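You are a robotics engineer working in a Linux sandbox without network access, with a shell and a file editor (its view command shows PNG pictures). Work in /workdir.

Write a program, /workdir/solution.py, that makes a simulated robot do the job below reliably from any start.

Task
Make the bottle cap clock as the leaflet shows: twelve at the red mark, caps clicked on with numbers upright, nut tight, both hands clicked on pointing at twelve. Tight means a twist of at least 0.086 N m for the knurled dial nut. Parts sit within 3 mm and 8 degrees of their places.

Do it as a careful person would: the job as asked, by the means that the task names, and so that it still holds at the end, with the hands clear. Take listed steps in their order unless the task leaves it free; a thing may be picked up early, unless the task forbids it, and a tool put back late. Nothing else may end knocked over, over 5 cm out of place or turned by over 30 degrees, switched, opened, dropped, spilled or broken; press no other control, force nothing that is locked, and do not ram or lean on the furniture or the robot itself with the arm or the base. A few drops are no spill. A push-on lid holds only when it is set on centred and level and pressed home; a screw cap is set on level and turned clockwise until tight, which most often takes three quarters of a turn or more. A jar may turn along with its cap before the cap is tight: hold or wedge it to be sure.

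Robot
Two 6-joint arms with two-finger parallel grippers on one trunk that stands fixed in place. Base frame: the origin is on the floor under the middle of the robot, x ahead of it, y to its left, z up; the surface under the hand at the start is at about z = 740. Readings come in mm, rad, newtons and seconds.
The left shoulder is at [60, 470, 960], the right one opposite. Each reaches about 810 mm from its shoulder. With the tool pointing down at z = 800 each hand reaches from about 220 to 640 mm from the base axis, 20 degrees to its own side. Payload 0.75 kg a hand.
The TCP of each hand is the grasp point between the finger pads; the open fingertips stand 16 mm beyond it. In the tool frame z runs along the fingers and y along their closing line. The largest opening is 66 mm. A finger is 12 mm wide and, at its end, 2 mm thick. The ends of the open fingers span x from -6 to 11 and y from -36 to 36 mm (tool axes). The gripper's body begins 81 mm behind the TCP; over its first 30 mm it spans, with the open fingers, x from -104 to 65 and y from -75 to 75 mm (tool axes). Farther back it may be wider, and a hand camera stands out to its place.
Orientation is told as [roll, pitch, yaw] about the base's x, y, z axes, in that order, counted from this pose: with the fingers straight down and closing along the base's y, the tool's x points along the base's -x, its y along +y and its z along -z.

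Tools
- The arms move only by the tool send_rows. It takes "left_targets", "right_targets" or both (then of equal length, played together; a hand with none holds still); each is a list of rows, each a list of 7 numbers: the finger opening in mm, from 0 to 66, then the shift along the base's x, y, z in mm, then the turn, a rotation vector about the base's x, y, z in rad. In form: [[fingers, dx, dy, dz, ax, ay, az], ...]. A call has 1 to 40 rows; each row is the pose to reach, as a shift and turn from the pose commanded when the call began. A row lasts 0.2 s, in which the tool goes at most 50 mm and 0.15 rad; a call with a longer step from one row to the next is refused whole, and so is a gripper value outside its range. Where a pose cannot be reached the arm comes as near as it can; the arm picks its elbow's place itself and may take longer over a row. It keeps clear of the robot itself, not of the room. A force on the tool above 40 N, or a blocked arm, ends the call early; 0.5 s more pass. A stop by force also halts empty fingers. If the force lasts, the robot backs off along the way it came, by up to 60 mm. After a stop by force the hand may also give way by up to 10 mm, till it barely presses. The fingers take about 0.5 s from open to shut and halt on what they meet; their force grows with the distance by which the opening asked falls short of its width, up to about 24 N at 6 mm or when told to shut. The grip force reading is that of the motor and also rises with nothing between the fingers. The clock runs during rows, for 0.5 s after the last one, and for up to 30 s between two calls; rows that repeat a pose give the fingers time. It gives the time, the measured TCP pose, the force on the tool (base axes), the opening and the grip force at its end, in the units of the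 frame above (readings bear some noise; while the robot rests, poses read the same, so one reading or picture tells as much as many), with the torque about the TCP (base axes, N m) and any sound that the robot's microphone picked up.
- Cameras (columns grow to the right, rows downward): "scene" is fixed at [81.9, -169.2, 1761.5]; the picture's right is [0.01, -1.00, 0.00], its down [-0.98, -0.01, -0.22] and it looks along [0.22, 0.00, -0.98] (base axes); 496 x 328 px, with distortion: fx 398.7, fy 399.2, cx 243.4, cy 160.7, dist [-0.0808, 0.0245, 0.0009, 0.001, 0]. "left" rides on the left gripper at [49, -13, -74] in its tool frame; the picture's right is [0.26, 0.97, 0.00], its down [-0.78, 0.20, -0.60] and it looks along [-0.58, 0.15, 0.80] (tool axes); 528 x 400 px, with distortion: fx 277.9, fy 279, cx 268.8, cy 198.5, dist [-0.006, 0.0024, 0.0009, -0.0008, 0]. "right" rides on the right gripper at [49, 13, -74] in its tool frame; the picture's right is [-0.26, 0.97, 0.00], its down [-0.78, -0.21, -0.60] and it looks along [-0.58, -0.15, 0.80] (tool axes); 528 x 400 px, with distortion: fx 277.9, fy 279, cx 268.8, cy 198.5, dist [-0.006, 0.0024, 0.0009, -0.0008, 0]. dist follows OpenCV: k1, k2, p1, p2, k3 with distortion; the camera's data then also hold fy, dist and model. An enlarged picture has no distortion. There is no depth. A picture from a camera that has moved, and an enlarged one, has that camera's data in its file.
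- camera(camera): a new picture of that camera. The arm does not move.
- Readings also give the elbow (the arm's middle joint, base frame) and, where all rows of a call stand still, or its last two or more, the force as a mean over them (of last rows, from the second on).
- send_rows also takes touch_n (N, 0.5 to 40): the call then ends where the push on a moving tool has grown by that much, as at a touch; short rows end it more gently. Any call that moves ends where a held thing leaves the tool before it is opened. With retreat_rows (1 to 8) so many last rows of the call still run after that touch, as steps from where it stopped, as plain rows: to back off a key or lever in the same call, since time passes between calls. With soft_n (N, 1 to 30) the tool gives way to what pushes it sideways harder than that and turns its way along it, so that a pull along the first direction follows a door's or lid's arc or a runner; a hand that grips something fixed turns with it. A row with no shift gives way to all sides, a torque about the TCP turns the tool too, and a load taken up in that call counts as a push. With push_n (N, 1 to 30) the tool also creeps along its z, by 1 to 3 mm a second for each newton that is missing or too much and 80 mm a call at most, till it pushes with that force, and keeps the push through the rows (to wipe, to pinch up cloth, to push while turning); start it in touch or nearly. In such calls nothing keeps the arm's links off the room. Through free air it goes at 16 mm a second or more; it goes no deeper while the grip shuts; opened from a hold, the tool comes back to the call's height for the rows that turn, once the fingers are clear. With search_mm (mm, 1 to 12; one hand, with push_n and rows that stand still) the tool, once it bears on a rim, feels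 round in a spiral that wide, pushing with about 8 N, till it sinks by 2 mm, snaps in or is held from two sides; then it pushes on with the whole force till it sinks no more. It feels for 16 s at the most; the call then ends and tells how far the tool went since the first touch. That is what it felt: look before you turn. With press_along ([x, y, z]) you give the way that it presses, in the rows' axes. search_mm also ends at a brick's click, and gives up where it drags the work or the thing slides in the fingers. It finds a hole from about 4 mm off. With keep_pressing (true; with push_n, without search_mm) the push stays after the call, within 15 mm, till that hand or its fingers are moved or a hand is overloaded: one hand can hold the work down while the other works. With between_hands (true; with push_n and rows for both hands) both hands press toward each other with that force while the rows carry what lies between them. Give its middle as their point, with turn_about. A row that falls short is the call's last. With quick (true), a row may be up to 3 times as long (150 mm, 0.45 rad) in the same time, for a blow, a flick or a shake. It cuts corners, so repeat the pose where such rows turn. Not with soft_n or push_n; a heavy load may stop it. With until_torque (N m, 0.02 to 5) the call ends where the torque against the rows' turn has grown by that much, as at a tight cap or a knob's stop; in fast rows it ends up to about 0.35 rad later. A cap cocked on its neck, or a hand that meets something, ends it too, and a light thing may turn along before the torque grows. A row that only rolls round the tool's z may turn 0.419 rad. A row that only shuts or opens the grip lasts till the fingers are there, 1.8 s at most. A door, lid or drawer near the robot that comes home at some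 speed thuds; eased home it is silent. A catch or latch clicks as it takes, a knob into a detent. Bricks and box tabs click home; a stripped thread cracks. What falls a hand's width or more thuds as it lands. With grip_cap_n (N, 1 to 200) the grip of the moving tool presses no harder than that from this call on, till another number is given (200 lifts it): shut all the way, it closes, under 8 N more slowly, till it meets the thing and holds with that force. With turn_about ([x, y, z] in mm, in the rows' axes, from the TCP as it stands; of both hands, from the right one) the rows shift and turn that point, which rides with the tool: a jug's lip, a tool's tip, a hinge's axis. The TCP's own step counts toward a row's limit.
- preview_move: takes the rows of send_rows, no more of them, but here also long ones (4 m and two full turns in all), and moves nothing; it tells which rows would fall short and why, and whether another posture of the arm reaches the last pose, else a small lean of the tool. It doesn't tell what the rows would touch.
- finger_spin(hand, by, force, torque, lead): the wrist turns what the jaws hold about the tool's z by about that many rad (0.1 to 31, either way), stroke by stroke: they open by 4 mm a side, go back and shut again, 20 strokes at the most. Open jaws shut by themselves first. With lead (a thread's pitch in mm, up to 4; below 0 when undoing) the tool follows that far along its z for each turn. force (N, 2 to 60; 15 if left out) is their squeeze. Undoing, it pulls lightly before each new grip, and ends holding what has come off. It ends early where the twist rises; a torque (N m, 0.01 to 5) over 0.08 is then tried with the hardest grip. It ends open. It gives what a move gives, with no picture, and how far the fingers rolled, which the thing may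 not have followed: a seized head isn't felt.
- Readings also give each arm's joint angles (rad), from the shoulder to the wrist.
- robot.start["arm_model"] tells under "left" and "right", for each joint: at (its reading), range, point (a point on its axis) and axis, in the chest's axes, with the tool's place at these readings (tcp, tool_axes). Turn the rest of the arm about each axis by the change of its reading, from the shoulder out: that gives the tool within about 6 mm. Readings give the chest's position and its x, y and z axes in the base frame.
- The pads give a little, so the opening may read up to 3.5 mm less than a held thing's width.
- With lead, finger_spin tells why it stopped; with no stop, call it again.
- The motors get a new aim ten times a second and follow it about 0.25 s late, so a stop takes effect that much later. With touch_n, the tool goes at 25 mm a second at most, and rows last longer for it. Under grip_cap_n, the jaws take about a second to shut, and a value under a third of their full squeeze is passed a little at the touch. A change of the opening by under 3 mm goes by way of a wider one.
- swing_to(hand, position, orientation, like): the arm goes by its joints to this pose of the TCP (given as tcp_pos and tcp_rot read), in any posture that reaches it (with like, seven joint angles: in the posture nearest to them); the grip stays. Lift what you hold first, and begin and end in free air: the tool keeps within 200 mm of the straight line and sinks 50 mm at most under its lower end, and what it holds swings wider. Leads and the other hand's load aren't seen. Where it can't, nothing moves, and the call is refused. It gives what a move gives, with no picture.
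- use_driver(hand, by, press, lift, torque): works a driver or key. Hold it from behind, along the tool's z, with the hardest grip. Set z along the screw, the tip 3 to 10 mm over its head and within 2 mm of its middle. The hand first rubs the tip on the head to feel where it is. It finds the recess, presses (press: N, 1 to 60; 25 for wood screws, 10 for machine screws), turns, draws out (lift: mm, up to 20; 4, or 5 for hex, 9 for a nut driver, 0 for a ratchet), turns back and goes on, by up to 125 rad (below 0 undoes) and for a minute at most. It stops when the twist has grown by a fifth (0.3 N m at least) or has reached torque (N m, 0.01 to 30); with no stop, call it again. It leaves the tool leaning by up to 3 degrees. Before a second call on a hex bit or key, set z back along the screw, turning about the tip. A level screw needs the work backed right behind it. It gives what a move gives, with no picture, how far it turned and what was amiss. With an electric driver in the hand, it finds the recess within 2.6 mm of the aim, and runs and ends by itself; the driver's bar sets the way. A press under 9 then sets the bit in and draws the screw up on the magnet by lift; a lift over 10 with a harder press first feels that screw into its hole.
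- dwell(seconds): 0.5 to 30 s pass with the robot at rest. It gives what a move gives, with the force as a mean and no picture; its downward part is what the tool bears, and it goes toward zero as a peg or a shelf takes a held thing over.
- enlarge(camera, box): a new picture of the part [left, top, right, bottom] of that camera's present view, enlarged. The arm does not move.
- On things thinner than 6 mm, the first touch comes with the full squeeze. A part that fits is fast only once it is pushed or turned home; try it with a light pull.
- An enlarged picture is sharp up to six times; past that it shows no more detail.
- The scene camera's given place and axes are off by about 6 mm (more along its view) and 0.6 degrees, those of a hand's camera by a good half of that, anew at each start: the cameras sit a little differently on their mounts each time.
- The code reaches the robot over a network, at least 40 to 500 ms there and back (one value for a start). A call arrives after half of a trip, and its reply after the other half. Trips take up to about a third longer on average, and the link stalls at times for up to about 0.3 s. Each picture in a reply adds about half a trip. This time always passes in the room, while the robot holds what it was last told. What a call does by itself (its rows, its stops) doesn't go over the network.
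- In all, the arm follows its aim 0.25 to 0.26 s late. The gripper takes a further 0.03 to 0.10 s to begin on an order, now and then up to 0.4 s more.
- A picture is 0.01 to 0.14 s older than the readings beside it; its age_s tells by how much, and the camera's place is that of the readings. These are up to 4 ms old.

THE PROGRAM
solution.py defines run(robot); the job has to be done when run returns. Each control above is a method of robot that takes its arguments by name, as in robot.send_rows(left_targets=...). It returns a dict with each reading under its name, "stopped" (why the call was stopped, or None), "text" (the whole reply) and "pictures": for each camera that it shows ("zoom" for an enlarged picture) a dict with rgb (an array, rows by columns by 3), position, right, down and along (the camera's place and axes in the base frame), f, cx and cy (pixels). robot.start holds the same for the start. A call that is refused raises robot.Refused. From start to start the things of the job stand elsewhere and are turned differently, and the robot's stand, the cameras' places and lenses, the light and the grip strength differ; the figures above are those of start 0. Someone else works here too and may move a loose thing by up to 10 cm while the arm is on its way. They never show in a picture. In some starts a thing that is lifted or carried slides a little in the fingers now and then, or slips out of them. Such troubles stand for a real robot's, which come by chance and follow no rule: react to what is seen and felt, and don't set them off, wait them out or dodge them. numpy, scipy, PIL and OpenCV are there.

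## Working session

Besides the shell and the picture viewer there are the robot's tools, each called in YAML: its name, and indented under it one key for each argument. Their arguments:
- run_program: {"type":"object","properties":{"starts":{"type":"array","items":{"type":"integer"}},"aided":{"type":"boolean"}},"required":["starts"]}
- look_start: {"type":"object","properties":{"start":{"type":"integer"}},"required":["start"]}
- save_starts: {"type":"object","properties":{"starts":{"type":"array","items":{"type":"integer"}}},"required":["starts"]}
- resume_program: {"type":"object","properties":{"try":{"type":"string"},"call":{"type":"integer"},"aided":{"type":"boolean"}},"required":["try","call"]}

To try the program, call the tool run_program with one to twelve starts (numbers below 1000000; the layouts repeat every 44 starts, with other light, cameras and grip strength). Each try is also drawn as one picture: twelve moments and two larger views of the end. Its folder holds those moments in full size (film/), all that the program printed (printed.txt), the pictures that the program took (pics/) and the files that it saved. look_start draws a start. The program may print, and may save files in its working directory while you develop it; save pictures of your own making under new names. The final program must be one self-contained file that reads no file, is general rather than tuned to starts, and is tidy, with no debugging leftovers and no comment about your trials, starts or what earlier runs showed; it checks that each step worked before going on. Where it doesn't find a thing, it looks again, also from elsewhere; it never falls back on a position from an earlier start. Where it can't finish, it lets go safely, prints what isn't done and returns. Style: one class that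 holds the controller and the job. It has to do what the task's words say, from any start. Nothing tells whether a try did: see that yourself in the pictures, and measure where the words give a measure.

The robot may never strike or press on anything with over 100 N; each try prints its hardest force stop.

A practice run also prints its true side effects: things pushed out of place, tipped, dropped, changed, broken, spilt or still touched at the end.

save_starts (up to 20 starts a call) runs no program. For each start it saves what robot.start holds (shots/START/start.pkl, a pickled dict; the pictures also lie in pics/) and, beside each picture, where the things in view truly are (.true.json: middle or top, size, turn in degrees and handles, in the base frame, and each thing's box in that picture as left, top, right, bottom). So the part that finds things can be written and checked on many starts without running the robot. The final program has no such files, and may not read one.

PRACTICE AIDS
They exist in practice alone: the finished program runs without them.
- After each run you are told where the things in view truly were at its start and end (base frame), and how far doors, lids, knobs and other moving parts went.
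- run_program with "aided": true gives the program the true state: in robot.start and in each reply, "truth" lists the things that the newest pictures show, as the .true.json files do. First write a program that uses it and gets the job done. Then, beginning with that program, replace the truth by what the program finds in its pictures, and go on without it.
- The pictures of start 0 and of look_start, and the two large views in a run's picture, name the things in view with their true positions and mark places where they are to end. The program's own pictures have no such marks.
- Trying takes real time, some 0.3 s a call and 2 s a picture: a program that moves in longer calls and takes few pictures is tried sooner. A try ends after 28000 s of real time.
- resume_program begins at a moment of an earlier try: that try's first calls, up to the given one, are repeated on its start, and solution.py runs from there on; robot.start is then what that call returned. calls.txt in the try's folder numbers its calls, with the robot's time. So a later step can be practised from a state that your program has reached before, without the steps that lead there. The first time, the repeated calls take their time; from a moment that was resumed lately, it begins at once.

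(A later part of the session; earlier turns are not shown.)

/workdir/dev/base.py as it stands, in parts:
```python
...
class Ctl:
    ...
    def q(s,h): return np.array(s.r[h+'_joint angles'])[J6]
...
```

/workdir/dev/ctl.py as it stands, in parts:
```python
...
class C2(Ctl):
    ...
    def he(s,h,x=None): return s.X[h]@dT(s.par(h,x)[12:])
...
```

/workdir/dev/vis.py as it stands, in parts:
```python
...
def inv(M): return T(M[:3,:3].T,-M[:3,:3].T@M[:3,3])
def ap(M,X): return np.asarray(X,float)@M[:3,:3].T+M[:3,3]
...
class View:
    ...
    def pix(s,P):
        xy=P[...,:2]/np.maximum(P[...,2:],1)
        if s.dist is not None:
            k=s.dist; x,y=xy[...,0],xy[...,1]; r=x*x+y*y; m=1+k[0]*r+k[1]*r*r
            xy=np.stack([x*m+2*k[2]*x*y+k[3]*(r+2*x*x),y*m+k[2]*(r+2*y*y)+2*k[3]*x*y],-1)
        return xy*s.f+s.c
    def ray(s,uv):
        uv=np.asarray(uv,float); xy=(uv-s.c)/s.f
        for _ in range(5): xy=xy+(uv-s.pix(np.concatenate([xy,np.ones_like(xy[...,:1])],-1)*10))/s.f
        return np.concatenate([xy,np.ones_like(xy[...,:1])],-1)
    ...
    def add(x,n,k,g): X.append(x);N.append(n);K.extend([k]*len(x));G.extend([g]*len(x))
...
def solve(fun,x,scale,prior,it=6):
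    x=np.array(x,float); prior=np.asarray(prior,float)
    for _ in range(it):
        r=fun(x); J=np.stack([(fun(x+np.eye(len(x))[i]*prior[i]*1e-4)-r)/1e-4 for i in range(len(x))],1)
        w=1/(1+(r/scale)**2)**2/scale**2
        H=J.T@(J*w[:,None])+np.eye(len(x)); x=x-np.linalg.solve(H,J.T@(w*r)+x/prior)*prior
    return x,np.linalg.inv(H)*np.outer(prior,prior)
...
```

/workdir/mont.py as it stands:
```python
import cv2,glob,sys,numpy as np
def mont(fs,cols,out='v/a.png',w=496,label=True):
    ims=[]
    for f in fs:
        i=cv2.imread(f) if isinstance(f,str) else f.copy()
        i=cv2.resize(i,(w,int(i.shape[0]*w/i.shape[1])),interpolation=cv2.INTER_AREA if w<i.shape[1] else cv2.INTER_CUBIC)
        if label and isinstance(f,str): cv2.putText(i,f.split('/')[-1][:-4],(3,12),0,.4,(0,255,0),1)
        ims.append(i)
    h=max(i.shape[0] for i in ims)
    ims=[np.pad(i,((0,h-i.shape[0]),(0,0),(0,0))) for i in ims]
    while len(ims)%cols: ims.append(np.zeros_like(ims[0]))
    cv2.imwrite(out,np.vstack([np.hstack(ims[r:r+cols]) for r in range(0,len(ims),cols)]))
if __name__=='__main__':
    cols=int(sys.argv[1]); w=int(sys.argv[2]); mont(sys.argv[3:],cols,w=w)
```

```bash
cd /workdir; cat > dev/a7.py <<'E'
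import sys; sys.path.insert(0,'dev'); sys.path.insert(0,'.')
from ctl import *
from mont import mont
np.set_printoptions(precision=2,suppress=True,linewidth=200)
ims=[]
for st in (15,16):
    L=pickle.load(open(f'runs/009_start{st}/log.pkl','rb'))
    for e in [e for e in L if e['tag']=='finger']:
        v=View(e['pics']['zoom']); g=e['g']; he=e['he']
        gr=v.b.mean(2); m=(gr<(np.percentile(gr,85)*.5)).astype(np.uint8); m=cv2.morphologyEx(m,cv2.MORPH_OPEN,np.ones((3,3)))
        im=np.ascontiguousarray((255*(v.rgb/255)**.6)[...,::-1].astype(np.uint8))
        for c in cv2.findContours(m,cv2.RETR_EXTERNAL,cv2.CHAIN_APPROX_NONE)[0]:
            if cv2.contourArea(c)<3000 or g>50 or g<15: continue
            P=cv2.approxPolyDP(c,1.2,True)[:,0]; P=P[(P[:,0]>3)&(P[:,0]<524)&(P[:,1]>3)&(P[:,1]<396)]
            d=v.ray(P)@he[:3,:3].T; t=(16-he[2,3])/d[:,2]; X=he[:3,3]+d*t[:,None]
            print(st,g,[tuple(x[:2].round(1).tolist()) for x in X if abs(x[0])<9])
        for sy in (-1,1):
            pts=v.pix(ap(inv(he),[[6,sy*g/2,0],[6,sy*g/2,16],[-6,sy*g/2,16],[-6,sy*g/2,0]]))
            cv2.polylines(im,[np.round(pts*8).astype(np.int32)],False,(0,255,0),1,cv2.LINE_AA,3)
        if 15<g<50: ims.append(im)
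mont(ims,3,w=528)
E
python3 dev/a7.py
```

```text
15 44.0 [(-3.9, -24.1), (-2.6, -23.6), (7.3, -23.6), (7.4, -25.1)]
15 44.0 [(7.9, 22.1), (7.7, 21.5), (6.8, 21.4), (-2.4, 21.4), (6.2, 30.7), (6.6, 30.0), (6.9, 28.6), (6.7, 27.7), (5.8, 27.0), (7.5, 23.2), (7.8, 23.0)]
15 44.0 []
15 32.0 [(-2.3, 0.2), (-2.2, -0.2), (-1.9, -0.3), (-1.6, -1.4), (-1.4, -5.1), (-1.5, -6.0), (-2.1, -7.3), (-1.8, -8.8), (-2.0, -9.7), (-2.4, -10.4), (-2.7, -10.5), (-3.2, -10.3), (-4.1, -8.7), (-4.5, -7.5), (-5.9, -6.1), (-6.5, -4.2), (-3.9, -3.3), (-3.4, -2.8), (-3.5, -2.6), (-4.1, -2.8), (-4.3, -3.0), (-5.9, -3.7), (-5.3, -2.4), (-5.5, -1.6), (-5.4, -1.5), (-5.4, -0.4), (-4.8, -0.3), (-4.4, -0.5), (-4.3, -0.2), (-3.9, -0.1), (-3.1, -0.4), (-2.6, -0.3), (-2.5, 0.1)]
15 32.0 [(7.3, -17.5), (7.4, -19.0), (-2.7, -17.4)]
15 32.0 [(7.7, 16.7), (7.6, 15.3), (7.2, 15.3), (-2.6, 15.2)]
15 20.0 [(-2.4, -0.4), (-1.9, -4.3), (-2.1, -5.0), (-2.0, -5.3), (-2.1, -6.1), (-2.4, -6.4), (-2.4, -6.7), (-2.6, -7.2), (-2.5, -8.2), (-2.7, -8.4), (-2.6, -9.2), (-2.7, -9.3), (-2.8, -10.1), (-3.4, -10.4), (-3.4, -10.1), (-3.9, -9.8), (-4.5, -8.9), (-4.8, -7.8), (-6.3, -6.3), (-7.0, -4.2), (-4.4, -3.4), (-3.8, -3.1), (-3.0, -2.3), (-2.9, -2.0), (-3.2, -2.0), (-3.2, -1.7), (-3.0, -1.7), (-2.9, -1.9), (-2.6, -1.2), (-2.7, -0.9), (-2.5, -0.7), (-2.5, -0.4)]
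15 20.0 [(7.4, -11.3), (7.4, -12.8), (-6.5, -12.8), (-2.8, -11.2)]
15 20.0 [(-2.8, 9.1)]
16 44.0 [(-4.7, 1.3), (-3.5, 0.8), (-0.9, 1.4), (-0.4, 1.2), (0.2, -0.6), (0.3, -1.9), (0.8, -4.7), (0.3, -6.0), (0.5, -10.5), (0.3, -10.9), (-0.1, -11.1), (-0.6, -10.6), (-2.1, -8.3), (-2.3, -7.6), (-4.3, -5.3), (-4.7, -3.8), (-3.8, -3.2), (-5.0, -3.3), (-5.6, -3.1), (-6.8, -3.4), (-6.9, -2.8), (-7.3, -2.6), (-8.3, -2.8), (-8.7, -3.2), (-9.0, -2.7), (-7.7, -1.7), (-6.8, -1.1), (-5.9, -0.8), (-5.1, 0.0), (-5.5, 1.0)]
16 44.0 [(7.7, -22.5), (7.9, -23.8), (-2.3, -22.6)]
16 44.0 [(8.5, 21.3), (7.8, 21.9), (7.5, 22.7), (7.1, 22.8), (-2.6, 22.7), (5.3, 31.2), (5.4, 30.8), (5.8, 30.4), (6.2, 28.5), (7.3, 25.7), (7.8, 25.0), (9.0, 26.0), (8.0, 27.8), (7.9, 29.1), (8.3, 28.9), (8.7, 29.1)]
16 44.0 []
16 32.1 [(-4.1, 0.7), (-3.2, 0.6), (-3.1, 0.4), (-2.5, 0.1), (-2.5, 0.5), (-2.2, 0.6), (-2.2, 0.8), (-1.7, 0.7), (-1.5, 1.0), (-1.1, 1.0), (-0.5, 1.3), (0.1, 0.4), (1.0, -3.9), (0.5, -5.7), (0.4, -7.0), (0.6, -8.9), (0.1, -9.6), (-0.1, -9.7), (-0.5, -9.4), (-1.4, -8.0), (-1.8, -7.0), (-3.4, -5.5), (-4.0, -4.6), (-4.2, -3.5), (-3.6, -3.1), (-1.3, -2.4), (-1.2, -1.9), (-2.3, -2.2), (-2.3, -1.0), (-2.9, -0.6), (-3.4, -0.5), (-3.7, -0.3), (-3.8, -0.7), (-4.3, -1.0), (-4.5, -2.0), (-5.3, -2.8), (-5.8, -2.9), (-5.9, -2.7), (-5.3, -2.4), (-4.9, -1.6), (-7.0, -1.8), (-6.9, -1.2), (-6.2, -0.9), (-5.6, -1.0), (-5.3, -0.3)]
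16 32.1 [(7.7, -16.3), (7.9, -17.7), (-2.2, -16.3)]
16 32.1 [(7.9, 17.6), (7.9, 16.8), (7.6, 16.6), (-2.6, 16.6)]
16 20.0 [(0.7, 0.7), (1.4, -3.3), (1.3, -4.6), (0.9, -5.5), (0.9, -8.4), (0.7, -8.6), (0.3, -8.7), (-0.0, -8.5), (-0.1, -8.1), (-0.5, -7.7), (-0.5, -7.3), (-0.7, -7.2), (-0.8, -6.7), (-2.8, -5.1), (-3.6, -3.2), (-1.5, -2.5), (-0.5, -2.0), (0.2, -1.1), (0.6, -0.3), (0.5, 0.5)]
16 20.0 [(7.7, -10.2), (7.8, -11.8), (-2.3, -10.2), (0.8, -10.0), (2.6, -10.2)]
16 20.0 [(-2.2, 10.4)]
```

View /workdir/v/a.png

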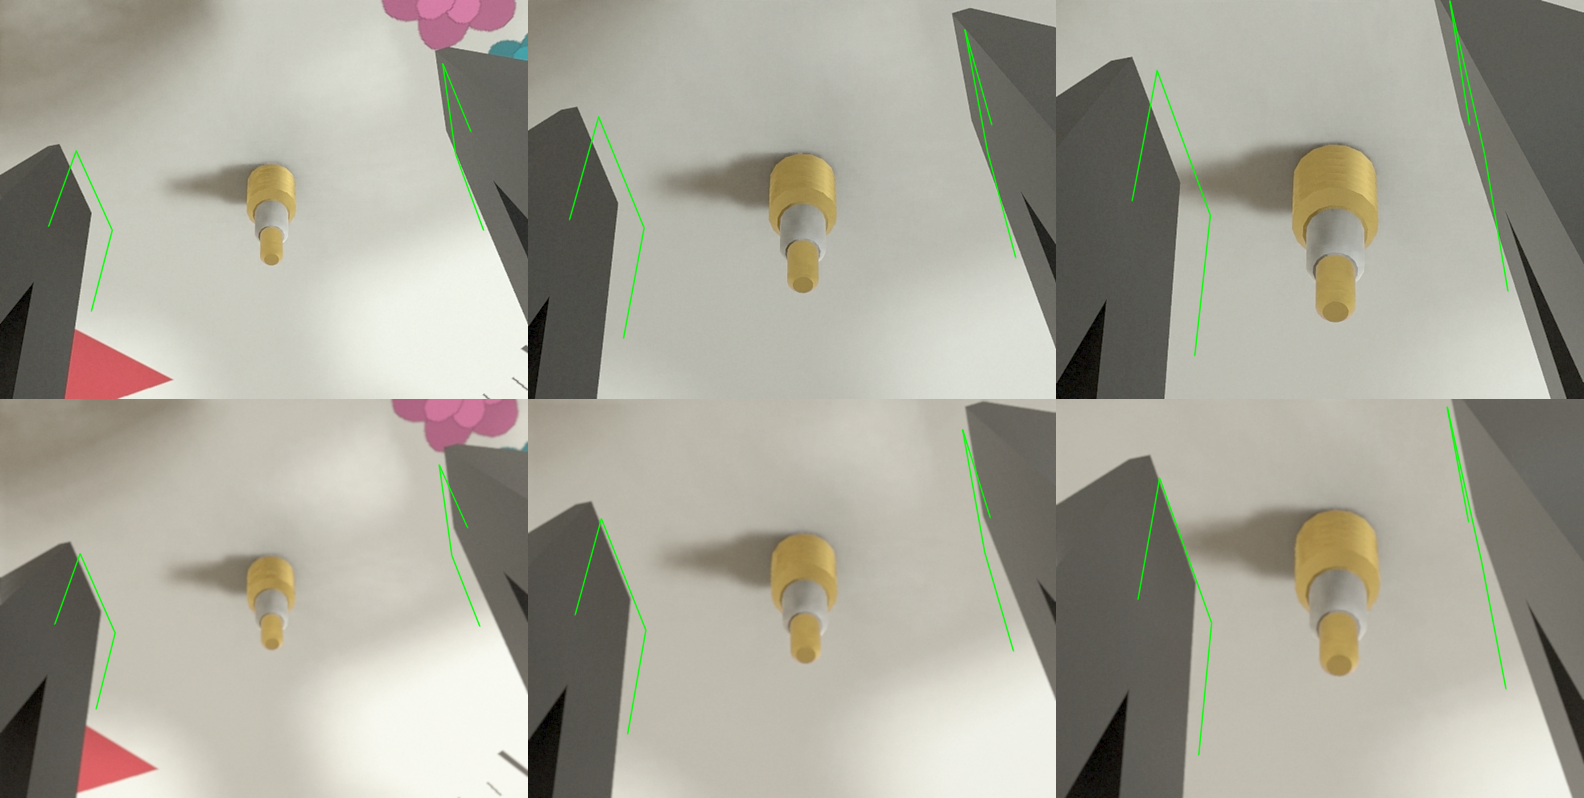

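```bash
cd /workdir; mkdir -p src; cat > src/10_geom.py <<'E'
"""Assembles the bottle cap clock with two soft arms, guided by the hand cameras.

Lengths are in mm and angles in rad. A pose is a 4x4 matrix. The x axis of the
dial points at twelve, that of a cap to the top of its number and that of a
clock hand to its point; a part's origin is the middle of its top face.
"""
from types import SimpleNamespace

import cv2
import numpy as np
from scipy import ndimage
from scipy.spatial.transform import Rotation

cv2.setNumThreads(1)

UP = np.array([0.0, 0.0, 1.0])
TOOL_DOWN = np.diag([-1.0, 1.0, -1.0])


# ---------------------------------------------------------------- geometry

def turn(vector):
    return cv2.Rodrigues(np.array(vector, float))[0]


def turn_vector(rotation):
    return Rotation.from_matrix(rotation).as_rotvec()


def about_z(angle):
    c, s = np.cos(angle), np.sin(angle)
    return np.array([[c, -s, 0], [s, c, 0], [0, 0, 1]])


def about_y(angle):
    c, s = np.cos(angle), np.sin(angle)
    return np.array([[c, 0, s], [0, 1, 0], [-s, 0, c]])


def pose(position=(0, 0, 0), rotation=np.eye(3)):
    matrix = np.eye(4)
    matrix[:3, :3], matrix[:3, 3] = rotation, position
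    return matrix


def nudge(six):
    """The pose made of a shift and a rotation vector."""
    return pose(six[:3], turn(six[3:6]))


def invert(matrix):
    return pose(-matrix[:3, :3].T @ matrix[:3, 3], matrix[:3, :3].T)


def apply(matrix, points):
    return np.asarray(points, float) @ matrix[:3, :3].T + matrix[:3, 3]


def raised(matrix, height):
    return pose(UP * height) @ matrix


def yaw_of(matrix):
    return np.arctan2(matrix[1, 0] - matrix[0, 1], matrix[0, 0] + matrix[1, 1])


def lean_of(matrix):
    return np.arccos(np.clip(matrix[2, 2], -1, 1))


def wrap(angle):
    return (angle + np.pi) % (2 * np.pi) - np.pi


def size(vector):
    return float(np.linalg.norm(vector))


def tool_pose(place, heading, lean, point):
    """The tool pose that has its `point` at `place`, the fingers leaning toward `heading`."""
    rotation = about_z(heading) @ about_y(-lean) @ TOOL_DOWN
    return pose(np.asarray(place, float) - rotation @ point, rotation)


def slopes(function, x, step):
    """A function's value and its derivatives by forward differences."""
    value = function(x)
    steps = np.eye(len(x)) * step
    return value, np.stack([(function(x + s) - value) / s.sum() for s in steps], 1)


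# -------------------------------------------------------------- kinematics

TURNING_JOINTS = [0, 1, 3, 4, 5, 6]


def make_arm(name, model, chest):
    """Link lengths and joint senses of one arm, from the robot's own model."""
    at, points, axes, limits = (np.array(model[key])[TURNING_JOINTS]
                                for key in ("at", "point", "axis", "range"))
    upper, fore, hand = points[2] - points[1], points[4] - points[2], model["tcp"] - points[4]
    signs = np.sign([axes[0, 2], 1, 1, axes[3] @ fore, 1, axes[5] @ hand])
    return SimpleNamespace(
        name=name, side=np.sign(points[1, 1]), shoulder=points[1] + chest, signs=signs,
        upper=size(upper), fore=size(fore), hand=size(hand),
        crook=np.arccos(upper[2] / size(upper)) - at[1],
        limits=np.sort(limits * signs[:, None], axis=1))


def forward(arm, q):
    """The tool's pose, and each joint's axis and a point on it."""
    base = about_z(q[0])
    fore = base @ about_y(q[1] + q[2])
    rolled = fore @ about_z(q[3])
    tool = rolled @ about_y(q[4]) @ about_z(q[5])
    elbow = arm.shoulder + base @ about_y(q[1] + arm.crook)[:, 2] * arm.upper
    wrist = elbow + fore[:, 2] * arm.fore
    axes = np.array([UP, base[:, 1], base[:, 1], fore[:, 2], rolled[:, 1], tool[:, 2]])
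    pivots = np.array([arm.shoulder, arm.shoulder, elbow, wrist, wrist, wrist])
    return pose(wrist + tool[:, 2] * arm.hand, tool), axes, pivots


def backward(arm, tool):
    """The joint angles for a tool pose with the elbow up, or None if it is too far."""
    wrist = tool[:3, 3] - tool[:3, 2] * arm.hand - arm.shoulder
    bend = (wrist @ wrist - arm.upper ** 2 - arm.fore ** 2) / (2 * arm.upper * arm.fore)
    if abs(bend) >= 1:
        return None
    bend = np.arccos(bend)
    base = np.arctan2(wrist[1], wrist[0])
    upper = (np.arctan2(size(wrist[:2]), wrist[2])
             - np.arctan2(arm.fore * np.sin(bend), arm.upper + arm.fore * np.cos(bend)))
    w = (about_z(base) @ about_y(upper + bend)).T @ tool[:3, :3]
    return np.array([base, upper - arm.crook, bend + arm.crook, np.arctan2(w[1, 2], w[0, 2]),
                     np.arccos(np.clip(w[2, 2], -1, 1)), np.arctan2(w[2, 1], -w[2, 0])])


def jacobian(arm, q, point=(0, 0, 0)):
    """How a point of the tool shifts and the tool turns with each joint."""
    tool, axes, pivots = forward(arm, q)
    return np.vstack([np.cross(axes, apply(tool, point) - pivots).T, axes.T])


def weight_on_joints(arm, q):
    """The share of the arm's own weight that each joint bears, on an arbitrary scale."""
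    tool, axes, pivots = forward(arm, q)
    ends = np.array([pivots[1], pivots[2], pivots[4], tool[:3, 3]])
    levers = (ends[1:, None] + ends[:-1, None]) / 2 - pivots
    moments = axes[:, 0] * levers[..., 1] - axes[:, 1] * levers[..., 0]
    return (moments * (np.arange(6) < np.array([[2], [4], [6]]))).sum(0) / 500


E
cat > src/20_vision.py <<'E'
# ---------------------------------------------------------------- pictures

COLOURS = {"light": (1 / 3, 1 / 3, 1 / 3), "dark": (-1 / 3, -1 / 3, -1 / 3), "white": (0, 0, 1),
           "wood": (1, 0, -1), "red": (1, -1, 0), "teal": (-1, 1, 0), "yellow": (0, 1, -1),
           "blue": (-1, 0, 1), "not red": (-1, 1, 0)}


def make_view(picture):
    axes = np.array([picture["right"], picture["down"], picture["along"]]).T
    rgb = cv2.GaussianBlur(picture["rgb"].astype(np.float32), (0, 0), 0.7)
    return SimpleNamespace(
        rgb=rgb, logs=np.log(rgb + 10), shape=np.array(rgb.shape[1::-1]), dist=picture.get("dist"),
        focal=np.array([picture["f"], picture.get("fy", picture["f"])]),
        centre=np.array([picture["cx"], picture["cy"]]),
        pose=pose(picture["position"], Rotation.from_matrix(axes).as_matrix()))


def channel(view, colour):
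    """How much of a colour each pixel has; shadows leave the hues nearly unchanged."""
    return view.logs @ np.array(COLOURS[colour], np.float32)


def project(view, points):
    """Pixels of points given in the camera's frame."""
    flat = points[..., :2] / np.maximum(points[..., 2:], 1)
    if view.dist is not None:
        k, x, y = view.dist, flat[..., 0], flat[..., 1]
        r = np.minimum(x * x + y * y, 2)
        grow = 1 + k[0] * r + k[1] * r * r
        flat = np.stack([x * grow + 2 * k[2] * x * y + k[3] * (r + 2 * x * x),
                         y * grow + 2 * k[3] * x * y + k[2] * (r + 2 * y * y)], -1)
    return flat * view.focal + view.centre


def in_view(view, pixels, margin=3):
    return ((pixels > margin) & (pixels < view.shape - 1 - margin)).all(-1)


def sample(image, pixels):
    return ndimage.map_coordinates(image, [pixels[..., 1], pixels[..., 0]], order=1, mode="nearest")


def plan_view(view, image, frame, reach, step):
    """An image as it lies on the x-y plane of a frame given in the camera's frame.

    Returns it with x along the rows, the mask of what the picture covers and the grid's ticks.
    """
    ticks = np.arange(-round(reach / step), round(reach / step) + 1) * step
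    x, y = np.meshgrid(ticks, ticks, indexing="ij")
    points = apply(frame, np.stack([x, y, 0 * x], -1))
    pixels = project(view, points).astype(np.float32)
    flat = cv2.remap(image, pixels[..., 0], pixels[..., 1], cv2.INTER_LINEAR,
                     borderMode=cv2.BORDER_REPLICATE)
    return flat, in_view(view, pixels, 1) & (points[..., 2] > 20), ticks


# An outline is a list of edges (points, outward normals, colour on the inner side).
# The colour "line" stands for a thin dark stroke instead of a step.

def circle(radius, z, count, middle=(0, 0)):
    angles = np.arange(count) * 2 * np.pi / count
    normals = np.stack([np.cos(angles), np.sin(angles), 0 * angles], 1)
    return normals * radius + [middle[0], middle[1], z], normals


def cylinder(eye, radius, low, high, count, middle=(0, 0)):
    """The silhouette of an upright cylinder: its foot on the near side, its top on the far one."""
    points, normals = circle(radius, low, count, middle)
    points[((eye - points) * normals).sum(1) < 0, 2] = high
    return points, normals


def polygon(corners, z, spacing):
    """Edge points of a counter-clockwise polygon."""
    corners = np.array(corners, float)
    points, normals = [], []
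    for a, b in zip(corners, np.roll(corners, -1, 0)):
        count = max(1, round(size(b - a) / spacing))
        for share in (np.arange(count) + 0.5) / count:
            points.append([*(a + (b - a) * share), z])
            normals.append([b[1] - a[1], a[0] - b[0], 0] / np.float64(size(b - a)))
    return np.array(points), np.array(normals)


def find_edges(view, frame, edge, reach):
    """Seeks each point of an edge across its line, up to `reach` pixels from where it is expected.

    Returns the pixels found, the normals in the picture, which points are in view and which
    were found.
    """
    points, normals, colour = edge[:3]
    tangents = edge[3] if len(edge) > 3 else np.cross(normals, UP)
    pixels = project(view, apply(frame, points))
    along = project(view, apply(frame, points + 0.1 * tangents)) - pixels
    along /= np.linalg.norm(along, axis=1, keepdims=True) + 1e-9
    across = along[:, ::-1] * [1, -1]
    outward = project(view, apply(frame, points + 0.1 * normals)) - pixels
    across *= np.sign((outward * across).sum(1, keepdims=True))
    offsets = np.arange(-reach - 3, reach + 3.01, 0.5)
    grid = (pixels[:, None, None] + offsets[:, None, None] * across[:, None, None]
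            + np.array([[-1], [0], [1]]) * along[:, None, None])
    profile = sample(channel(view, "light" if colour == "line" else colour), grid).mean(2)
    order, gain = (2, 8) if colour == "line" else (1, -2)
    response = gain * ndimage.gaussian_filter1d(profile, 1.6, axis=1, order=order)[:, 5:-5]
    offsets, rows = offsets[5:-5], np.arange(len(points))
    peaks = np.zeros_like(response)
    peaks[:, 1:-1] = response[:, 1:-1] * ((response[:, 1:-1] >= response[:, 2:])
                                          & (response[:, 1:-1] >= response[:, :-2]))
    best = np.clip((peaks * np.exp(-(offsets / reach) ** 2)).argmax(1), 1, len(offsets) - 2)
    before, peak, after = (response[rows, best + k] for k in (-1, 0, 1))
    shift = np.clip((before - after) / np.minimum(before - 2 * peak + after, -1e-9), -1, 1) / 4
    seen = in_view(view, pixels) & (apply(frame, points)[:, 2] > 20)
    if getattr(view, "hidden", None) is not None:
        seen &= sample(view.hidden, pixels) < 0.5
    found = seen & (peaks[rows, best] > 0.025)
    return pixels + (offsets[best] + shift)[:, None] * across, across, seen, found


def fit_outline(view, frame, outline, spread, reaches, pivot=(0, 0, 0), close=0.8):
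    """Moves a thing's frame (in the camera's frame) until its outline lies on the picture.

    `outline` is a function of the camera's place in the thing's frame. `spread` tells how far
    the thing may shift and turn about `pivot`, in its own axes. The result holds the frame, the
    share and number of points within `close` pixels of an edge, and the covariance left.
    """
    spread, x = np.asarray(spread, float), np.zeros(6)

    def moved(six):
        return frame @ pose(pivot) @ nudge(six * spread) @ pose(-np.asarray(pivot, float))

    for reach in reaches:
        edges = outline(invert(moved(x))[:3, 3])
        parts = [(edge[0], *find_edges(view, moved(x), edge, reach)) for edge in edges]
        points, pixels, across, seen, found = (np.concatenate(column) for column in zip(*parts))
        points, pixels, across = points[found], pixels[found], across[found]

        def misfit(six):
            return ((project(view, apply(moved(six), points)) - pixels) * across).sum(1)

        scale = max(0.4 * reach, close)
        for _ in range(3):
            errors, slope = slopes(misfit, x, 1e-4)
            weights = 1 / (1 + (errors / scale) ** 2) ** 2 / scale ** 2
            normal = slope.T @ (slope * weights[:, None]) + np.eye(6)
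            x = x - np.linalg.solve(normal, slope.T @ (weights * errors) + x)
    hits = np.zeros(len(seen), bool)
    hits[found] = np.abs(misfit(x)) < close
    groups = np.split(np.arange(len(seen)), np.cumsum([len(edge[0]) for edge in edges])[:-1])
    return SimpleNamespace(
        frame=moved(x), hits=int(hits.sum()), share=hits.sum() / max(seen.sum(), 1),
        counts=[(int(hits[g].sum()), int(seen[g].sum())) for g in groups],
        covariance=np.linalg.inv(normal) * np.outer(spread, spread))


# ---------------------------------------------------------------- the dial

DIAL_RADIUS, PEG_RING, PEG_RADIUS, PEG_HEIGHT = 120.0, 95.0, 12.5, 2.7
RED_MARK = [(73.6, 0), (50.2, 12.3), (50.2, -12.3)]
FLOWERS = (("red", (-44, 0), 8), ("teal", (-40, 20), 5), ("teal", (-40, -20), 5))


def peg_place(hour):
    return about_z(-hour * np.pi / 6)[:, 0] * PEG_RING


def rim_edge():
    return (*circle(DIAL_RADIUS, 0, 120), "white")


def peg_edge(eye, hours):
    pegs = [cylinder(eye, PEG_RADIUS, 0, PEG_HEIGHT, 20, peg_place(hour)) for hour in hours]
    return (*(np.vstack(column) for column in zip(*pegs)), "wood")


def tick_edges():
    strokes = [(minute, radius) for minute in range(1, 60)
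               for radius in ((69.5, 71.5) if minute % 5 else (64.5, 68, 71.5))]
    turns = np.array([about_z(-minute * np.pi / 30) for minute, _ in strokes])
    radii = np.array([[radius] for _, radius in strokes])
    inner, outward = circle(63, 0, 12)
    ends = np.vstack([inner[1:], outward[1:] * 73]), np.vstack([-outward[1:], outward[1:]])
    return [(turns[:, :, 0] * radii, turns[:, :, 1], "line"), (*ends, "dark")]


def dial_outline(bare_hours, fine=True):
    """The dial's outline with the pegs that have no cap yet."""
    fixed = [rim_edge(), (*polygon(RED_MARK, 0, 4), "red")] + (tick_edges() if fine else [])
    return lambda eye: fixed + ([peg_edge(eye, bare_hours)] if bare_hours else [])


def dial_middles(view, level):
    """Where the white disc's middle may lie on a level frame, by letting its rim vote."""
    step = 2.0
    white = cv2.GaussianBlur(channel(view, "white"), (0, 0), 1.0)
    flat, covered, ticks = plan_view(view, white, level, 330, step)
    rise = np.stack(np.gradient(cv2.GaussianBlur(flat, (0, 0), 1.0)), -1)
    steep = np.linalg.norm(rise, axis=-1)
    cells = np.argwhere(covered & (steep > 0.04))
    strength = np.minimum(steep[tuple(cells.T)], 0.12)
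    towards = rise[tuple(cells.T)] / steep[tuple(cells.T)][:, None]
    sectors = (np.arctan2(towards[:, 1], towards[:, 0]) / np.pi * 12 + 12).astype(int) % 24
    votes = np.zeros((24, *flat.shape), np.float32)
    targets = np.round(cells + towards * DIAL_RADIUS / step).astype(int)
    inside = ((targets >= 0) & (targets < len(ticks))).all(1)
    np.add.at(votes, (sectors[inside], *targets[inside].T), strength[inside])
    score = sum(np.sqrt(np.maximum(cv2.GaussianBlur(layer, (0, 0), 3.5), 0)) for layer in votes)
    peaks = np.argwhere(score == ndimage.maximum_filter(score, 15))
    return [ticks[peak] for peak in peaks[np.argsort(-score[tuple(peaks.T)])[:3]]]


def dial_yaw(view, frame):
    """The turn about the dial's axis that brings the red mark and the flowers onto their colours."""
    angles = np.arange(180) * np.pi / 90
    score = np.zeros(len(angles))
    for colour, middle, radius in FLOWERS + (("red", (57, 0), 6),):
        image = channel(view, colour)
        face = np.median(sample(image, project(view, apply(frame, circle(25, 0, 30)[0]))))
        points = np.vstack([circle(r, 0, 8, middle)[0] for r in (radius / 2, radius)])
        for k, angle in enumerate(angles):
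            pixels = project(view, apply(frame, points @ about_z(angle).T))
            excess = np.clip(sample(image, pixels) - face - 0.15, 0, 0.4)
            score[k] += (excess * in_view(view, pixels)).mean() * radius
    return angles[score.argmax()]


def seek_dial(view, level, bare_hours, spread):
    """Finds the dial anywhere near a level frame at the height of its face. None if not there."""
    fits = []
    for middle in dial_middles(view, level):
        frame = level @ pose([*middle, 0])
        round_only = np.array(spread) * [1, 1, 1, 1, 1, 0] + [10, 10, 0, 0, 0, 1e-6]
        frame = fit_outline(view, frame, lambda eye: [rim_edge()], round_only, (20, 12, 8, 4)).frame
        frame = frame @ pose(rotation=about_z(dial_yaw(view, frame)))
        free = np.array(spread) + [5, 5, 0, 0, 0, 0.1]
        frame = fit_outline(view, frame, dial_outline(bare_hours, False), free, (12, 8, 6, 4)).frame
        fits.append(fit_outline(view, frame, dial_outline(bare_hours), free, (3, 2, 2)))
        if is_dial(fits[-1]) and fits[-1].counts[1][0] >= 6:
            return fits[-1]
    return None


def is_dial(fit):
    """Whether a fit of the dial's outline is borne out by enough of its rim, ticks and pegs."""
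    return fit.hits >= 50 and fit.share > 0.5


E
cat > dev/t1.py <<'E'
import sys,pickle,time; sys.path.insert(0,'.')
exec(open('src/10_geom.py').read()+open('src/20_vision.py').read())
np.set_printoptions(precision=2,suppress=True,linewidth=200)
cal=pickle.load(open('dev/cal.pkl','rb')); k=0; t0=time.time(); sh=[]
for st in (7,10,16):
    L=pickle.load(open(f'runs/008_start{st}/log.pkl','rb')); r0=L[0]['r']
    for h in ('left','right'):
        a=make_arm(h,r0['arm_model'][h],np.array([0,0,960.])); q=np.array(r0['arm_model'][h]['at'])[TURNING_JOINTS]*a.signs
        F=forward(a,q)[0]
        if st==7: print(a,F[:3,3],r0[h+'_tcp_pos'],backward(a,F)-q, np.abs(F[:3,:3]-np.array(r0['arm_model'][h]['tool_axes']).T).max())
    for i,e in enumerate(L):
        if not e['tag'].startswith('cal'): continue
        h=e['tag'][4:]; v=make_view(e['pics'][h]); d=cal[k]; k+=1
        v.hidden=cv2.dilate((v.rgb.max(2)<50).astype(np.float32),np.ones((7,7)))
        f=seek_dial(v,invert(v.pose)@pose([440,-30,775]),range(1,13),[3,3,10,.06,.06,.01])
        if f is None: print(st,h,i,'none'); continue
        E=invert(d['M'])@f.frame; sh.append(f.share)
        if size(E[:3,3])>.5 or size(turn_vector(E[:3,:3]))>.01: print(st,h,i,E[:3,3],np.degrees(turn_vector(E[:3,:3])),f.counts)
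print(time.time()-t0,np.percentile(sh,[0,10,50]))
E
python3 dev/t1.py
```

```text
namespace(name='left', side=np.float64(1.0), shoulder=array([ 60., 470., 960.]), signs=array([-1.,  1.,  1., -1.,  1., -1.]), upper=305.83384377795727, fore=299.98128274944094, hand=199.75252188645828, crook=np.float64(0.19607105221815907), limits=array([[-3.05,  3.05],
       [-1.82,  1.22],
       [ 0.03,  3.11],
       [-3.05,  3.05],
       [-1.83,  2.2 ],
       [-3.05,  3.05]])) [344.33  78.46 971.41] [344.5, 78.5, 971.1] [-0.  0. -0. -0.  0. -0.] 0.00085584551711265
namespace(name='right', side=np.float64(-1.0), shoulder=array([  60., -470.,  960.]), signs=array([1., 1., 1., 1., 1., 1.]), upper=305.8682886472542, fore=299.9262576034316, hand=199.7417082133824, crook=np.float64(0.196112098952818), limits=array([[-3.05,  3.05],
       [-1.82,  1.22],
       [ 0.03,  3.11],
       [-3.05,  3.05],
       [-1.83,  2.2 ],
       [-3.05,  3.05]])) [ 378.74 -296.51  993.57] [378.8, -296.4, 993.4] [-0.  0. -0. -0.  0. -0.] 0.0008450160482871005
7 right 49 none
7 left 141 none
7 left 145 none
16 right 39 none
16 right 51 none
16 left 109 none
16 left 147 none
32.599374532699585 [0.73 0.88 0.95]
```

```bash
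cd /workdir; cat > dev/a8.py <<'E'
import sys,pickle,time; sys.path.insert(0,'.')
exec(open('src/10_geom.py').read()+open('src/20_vision.py').read())
from scipy.optimize import least_squares
from mont import mont
np.set_printoptions(precision=3,suppress=True,linewidth=200)
def fing(p,g):
    xa,xb,za,zb,th,kb,ka,ko,gap=p; P=[];N=[];Tn=[]
    for s in (-1,1):
        y=s*(g+gap)/2; A=np.array([xa,y,za]); B=np.array([xb,y,zb]); O=A+[0,s*th,0]
        for a,b,n,u in ((A,B,[0,-s,0],np.linspace(.1,.9,8)),(A,O,[1,0,1],[.35,.5,.65]),(B,B+np.array([-kb,0,-1])*14,[0,-s,0],np.linspace(.1,1,8)),(O,O+np.array([ka,s*ko,-1])*14,[1,0,1],np.linspace(.1,1,8))):
            for t in u: P.append(a+(b-a)*t); N.append(n); Tn.append((b-a)/size(b-a))
    return np.array(P),np.array(N,float),'dark',np.array(Tn)
D=[]
for k,st in enumerate((15,16)):
    L=pickle.load(open(f'runs/009_start{st}/log.pkl','rb'))
    D+=[(k,make_view(e['pics']['zoom']),e['g'],e['he']) for e in L if e['tag']=='finger' and e['g']>15]
x=np.r_[8.8,-1,13.4,13.4,1.45,.15,.15,.6,0,0,.67,0,0,-.45,0]; x0=x.copy()
for reach in (25,15,8,4,3,2):
    obs=[]
    for k,v,g,he in D:
        px,ac,seen,found=find_edges(v,invert(pose(x[9+3*k:12+3*k])@he),fing(x[:9],g),reach); obs.append((px,ac,found))
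    def f(x):
        return np.r_[np.concatenate([(((project(v,apply(invert(pose(x[9+3*k:12+3*k])@he),fing(x[:9],g)[0]))-px)*ac).sum(1))[fo] for (k,v,g,he),(px,ac,fo) in zip(D,obs)]),x[9:]*.3]
    s=least_squares(f,x,loss='cauchy',f_scale=reach/4); x=s.x; r=f(x)
print(x,(np.abs(r)<.5).mean(),np.median(np.abs(r)))
ims=[]
for k,v,g,he in D[1:3]:
    im=np.ascontiguousarray((255*(v.rgb/255)**.6)[...,::-1].astype(np.uint8))
    for p in project(v,apply(invert(pose(x[9+3*k:12+3*k])@he),fing(x[:9],g)[0])): cv2.circle(im,tuple(np.round(p).astype(int)),1,(0,255,0),-1)
    ims.append(im)
mont(ims,2,w=528)
E
python3 dev/a8.py
```

```text
[ 8.884 -1.009 13.148 13.239  1.404  0.158  0.114  0.746 -0.272  0.339  0.748 -0.396 -0.339 -0.495  0.396] 0.6791808873720137 0.26990606791113314
```

View /workdir/v/a.png

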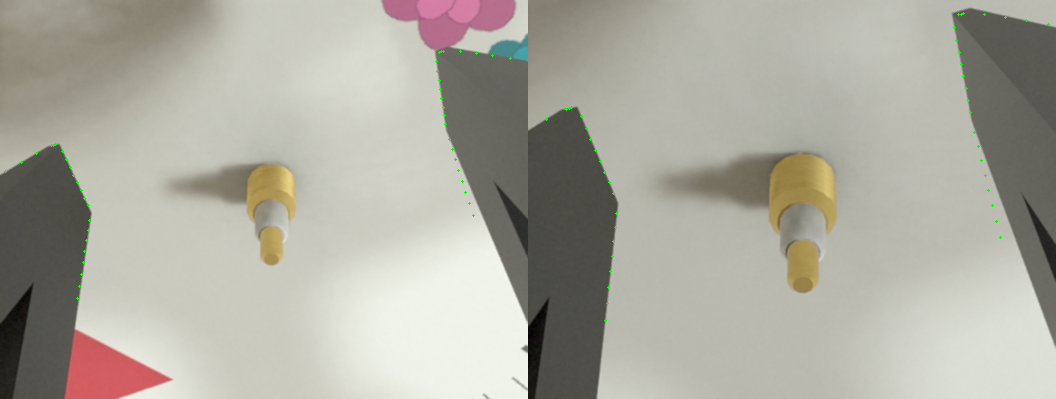

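```bash
cd /workdir; sed -i 's/xa,xb,za,zb,th,kb,ka,ko,gap=p;/xa,xb,za,ky,th,kb,ka,ko,gap=p; zb=za;/; s/np.array(\[-kb,0,-1\])/np.array([-kb,s*ky,-1])/; s/np.r_\[8.8,-1,13.4,13.4,/np.r_[8.8,-1,13.4,0.05,/' dev/a8.py; python3 dev/a8.py
```

```text
[ 8.937 -0.979 13.031  0.104  1.43   0.368  0.115  0.741 -0.341  0.323  0.71  -0.367 -0.323 -0.492  0.367] 0.8028985507246377 0.22636244285418453
```

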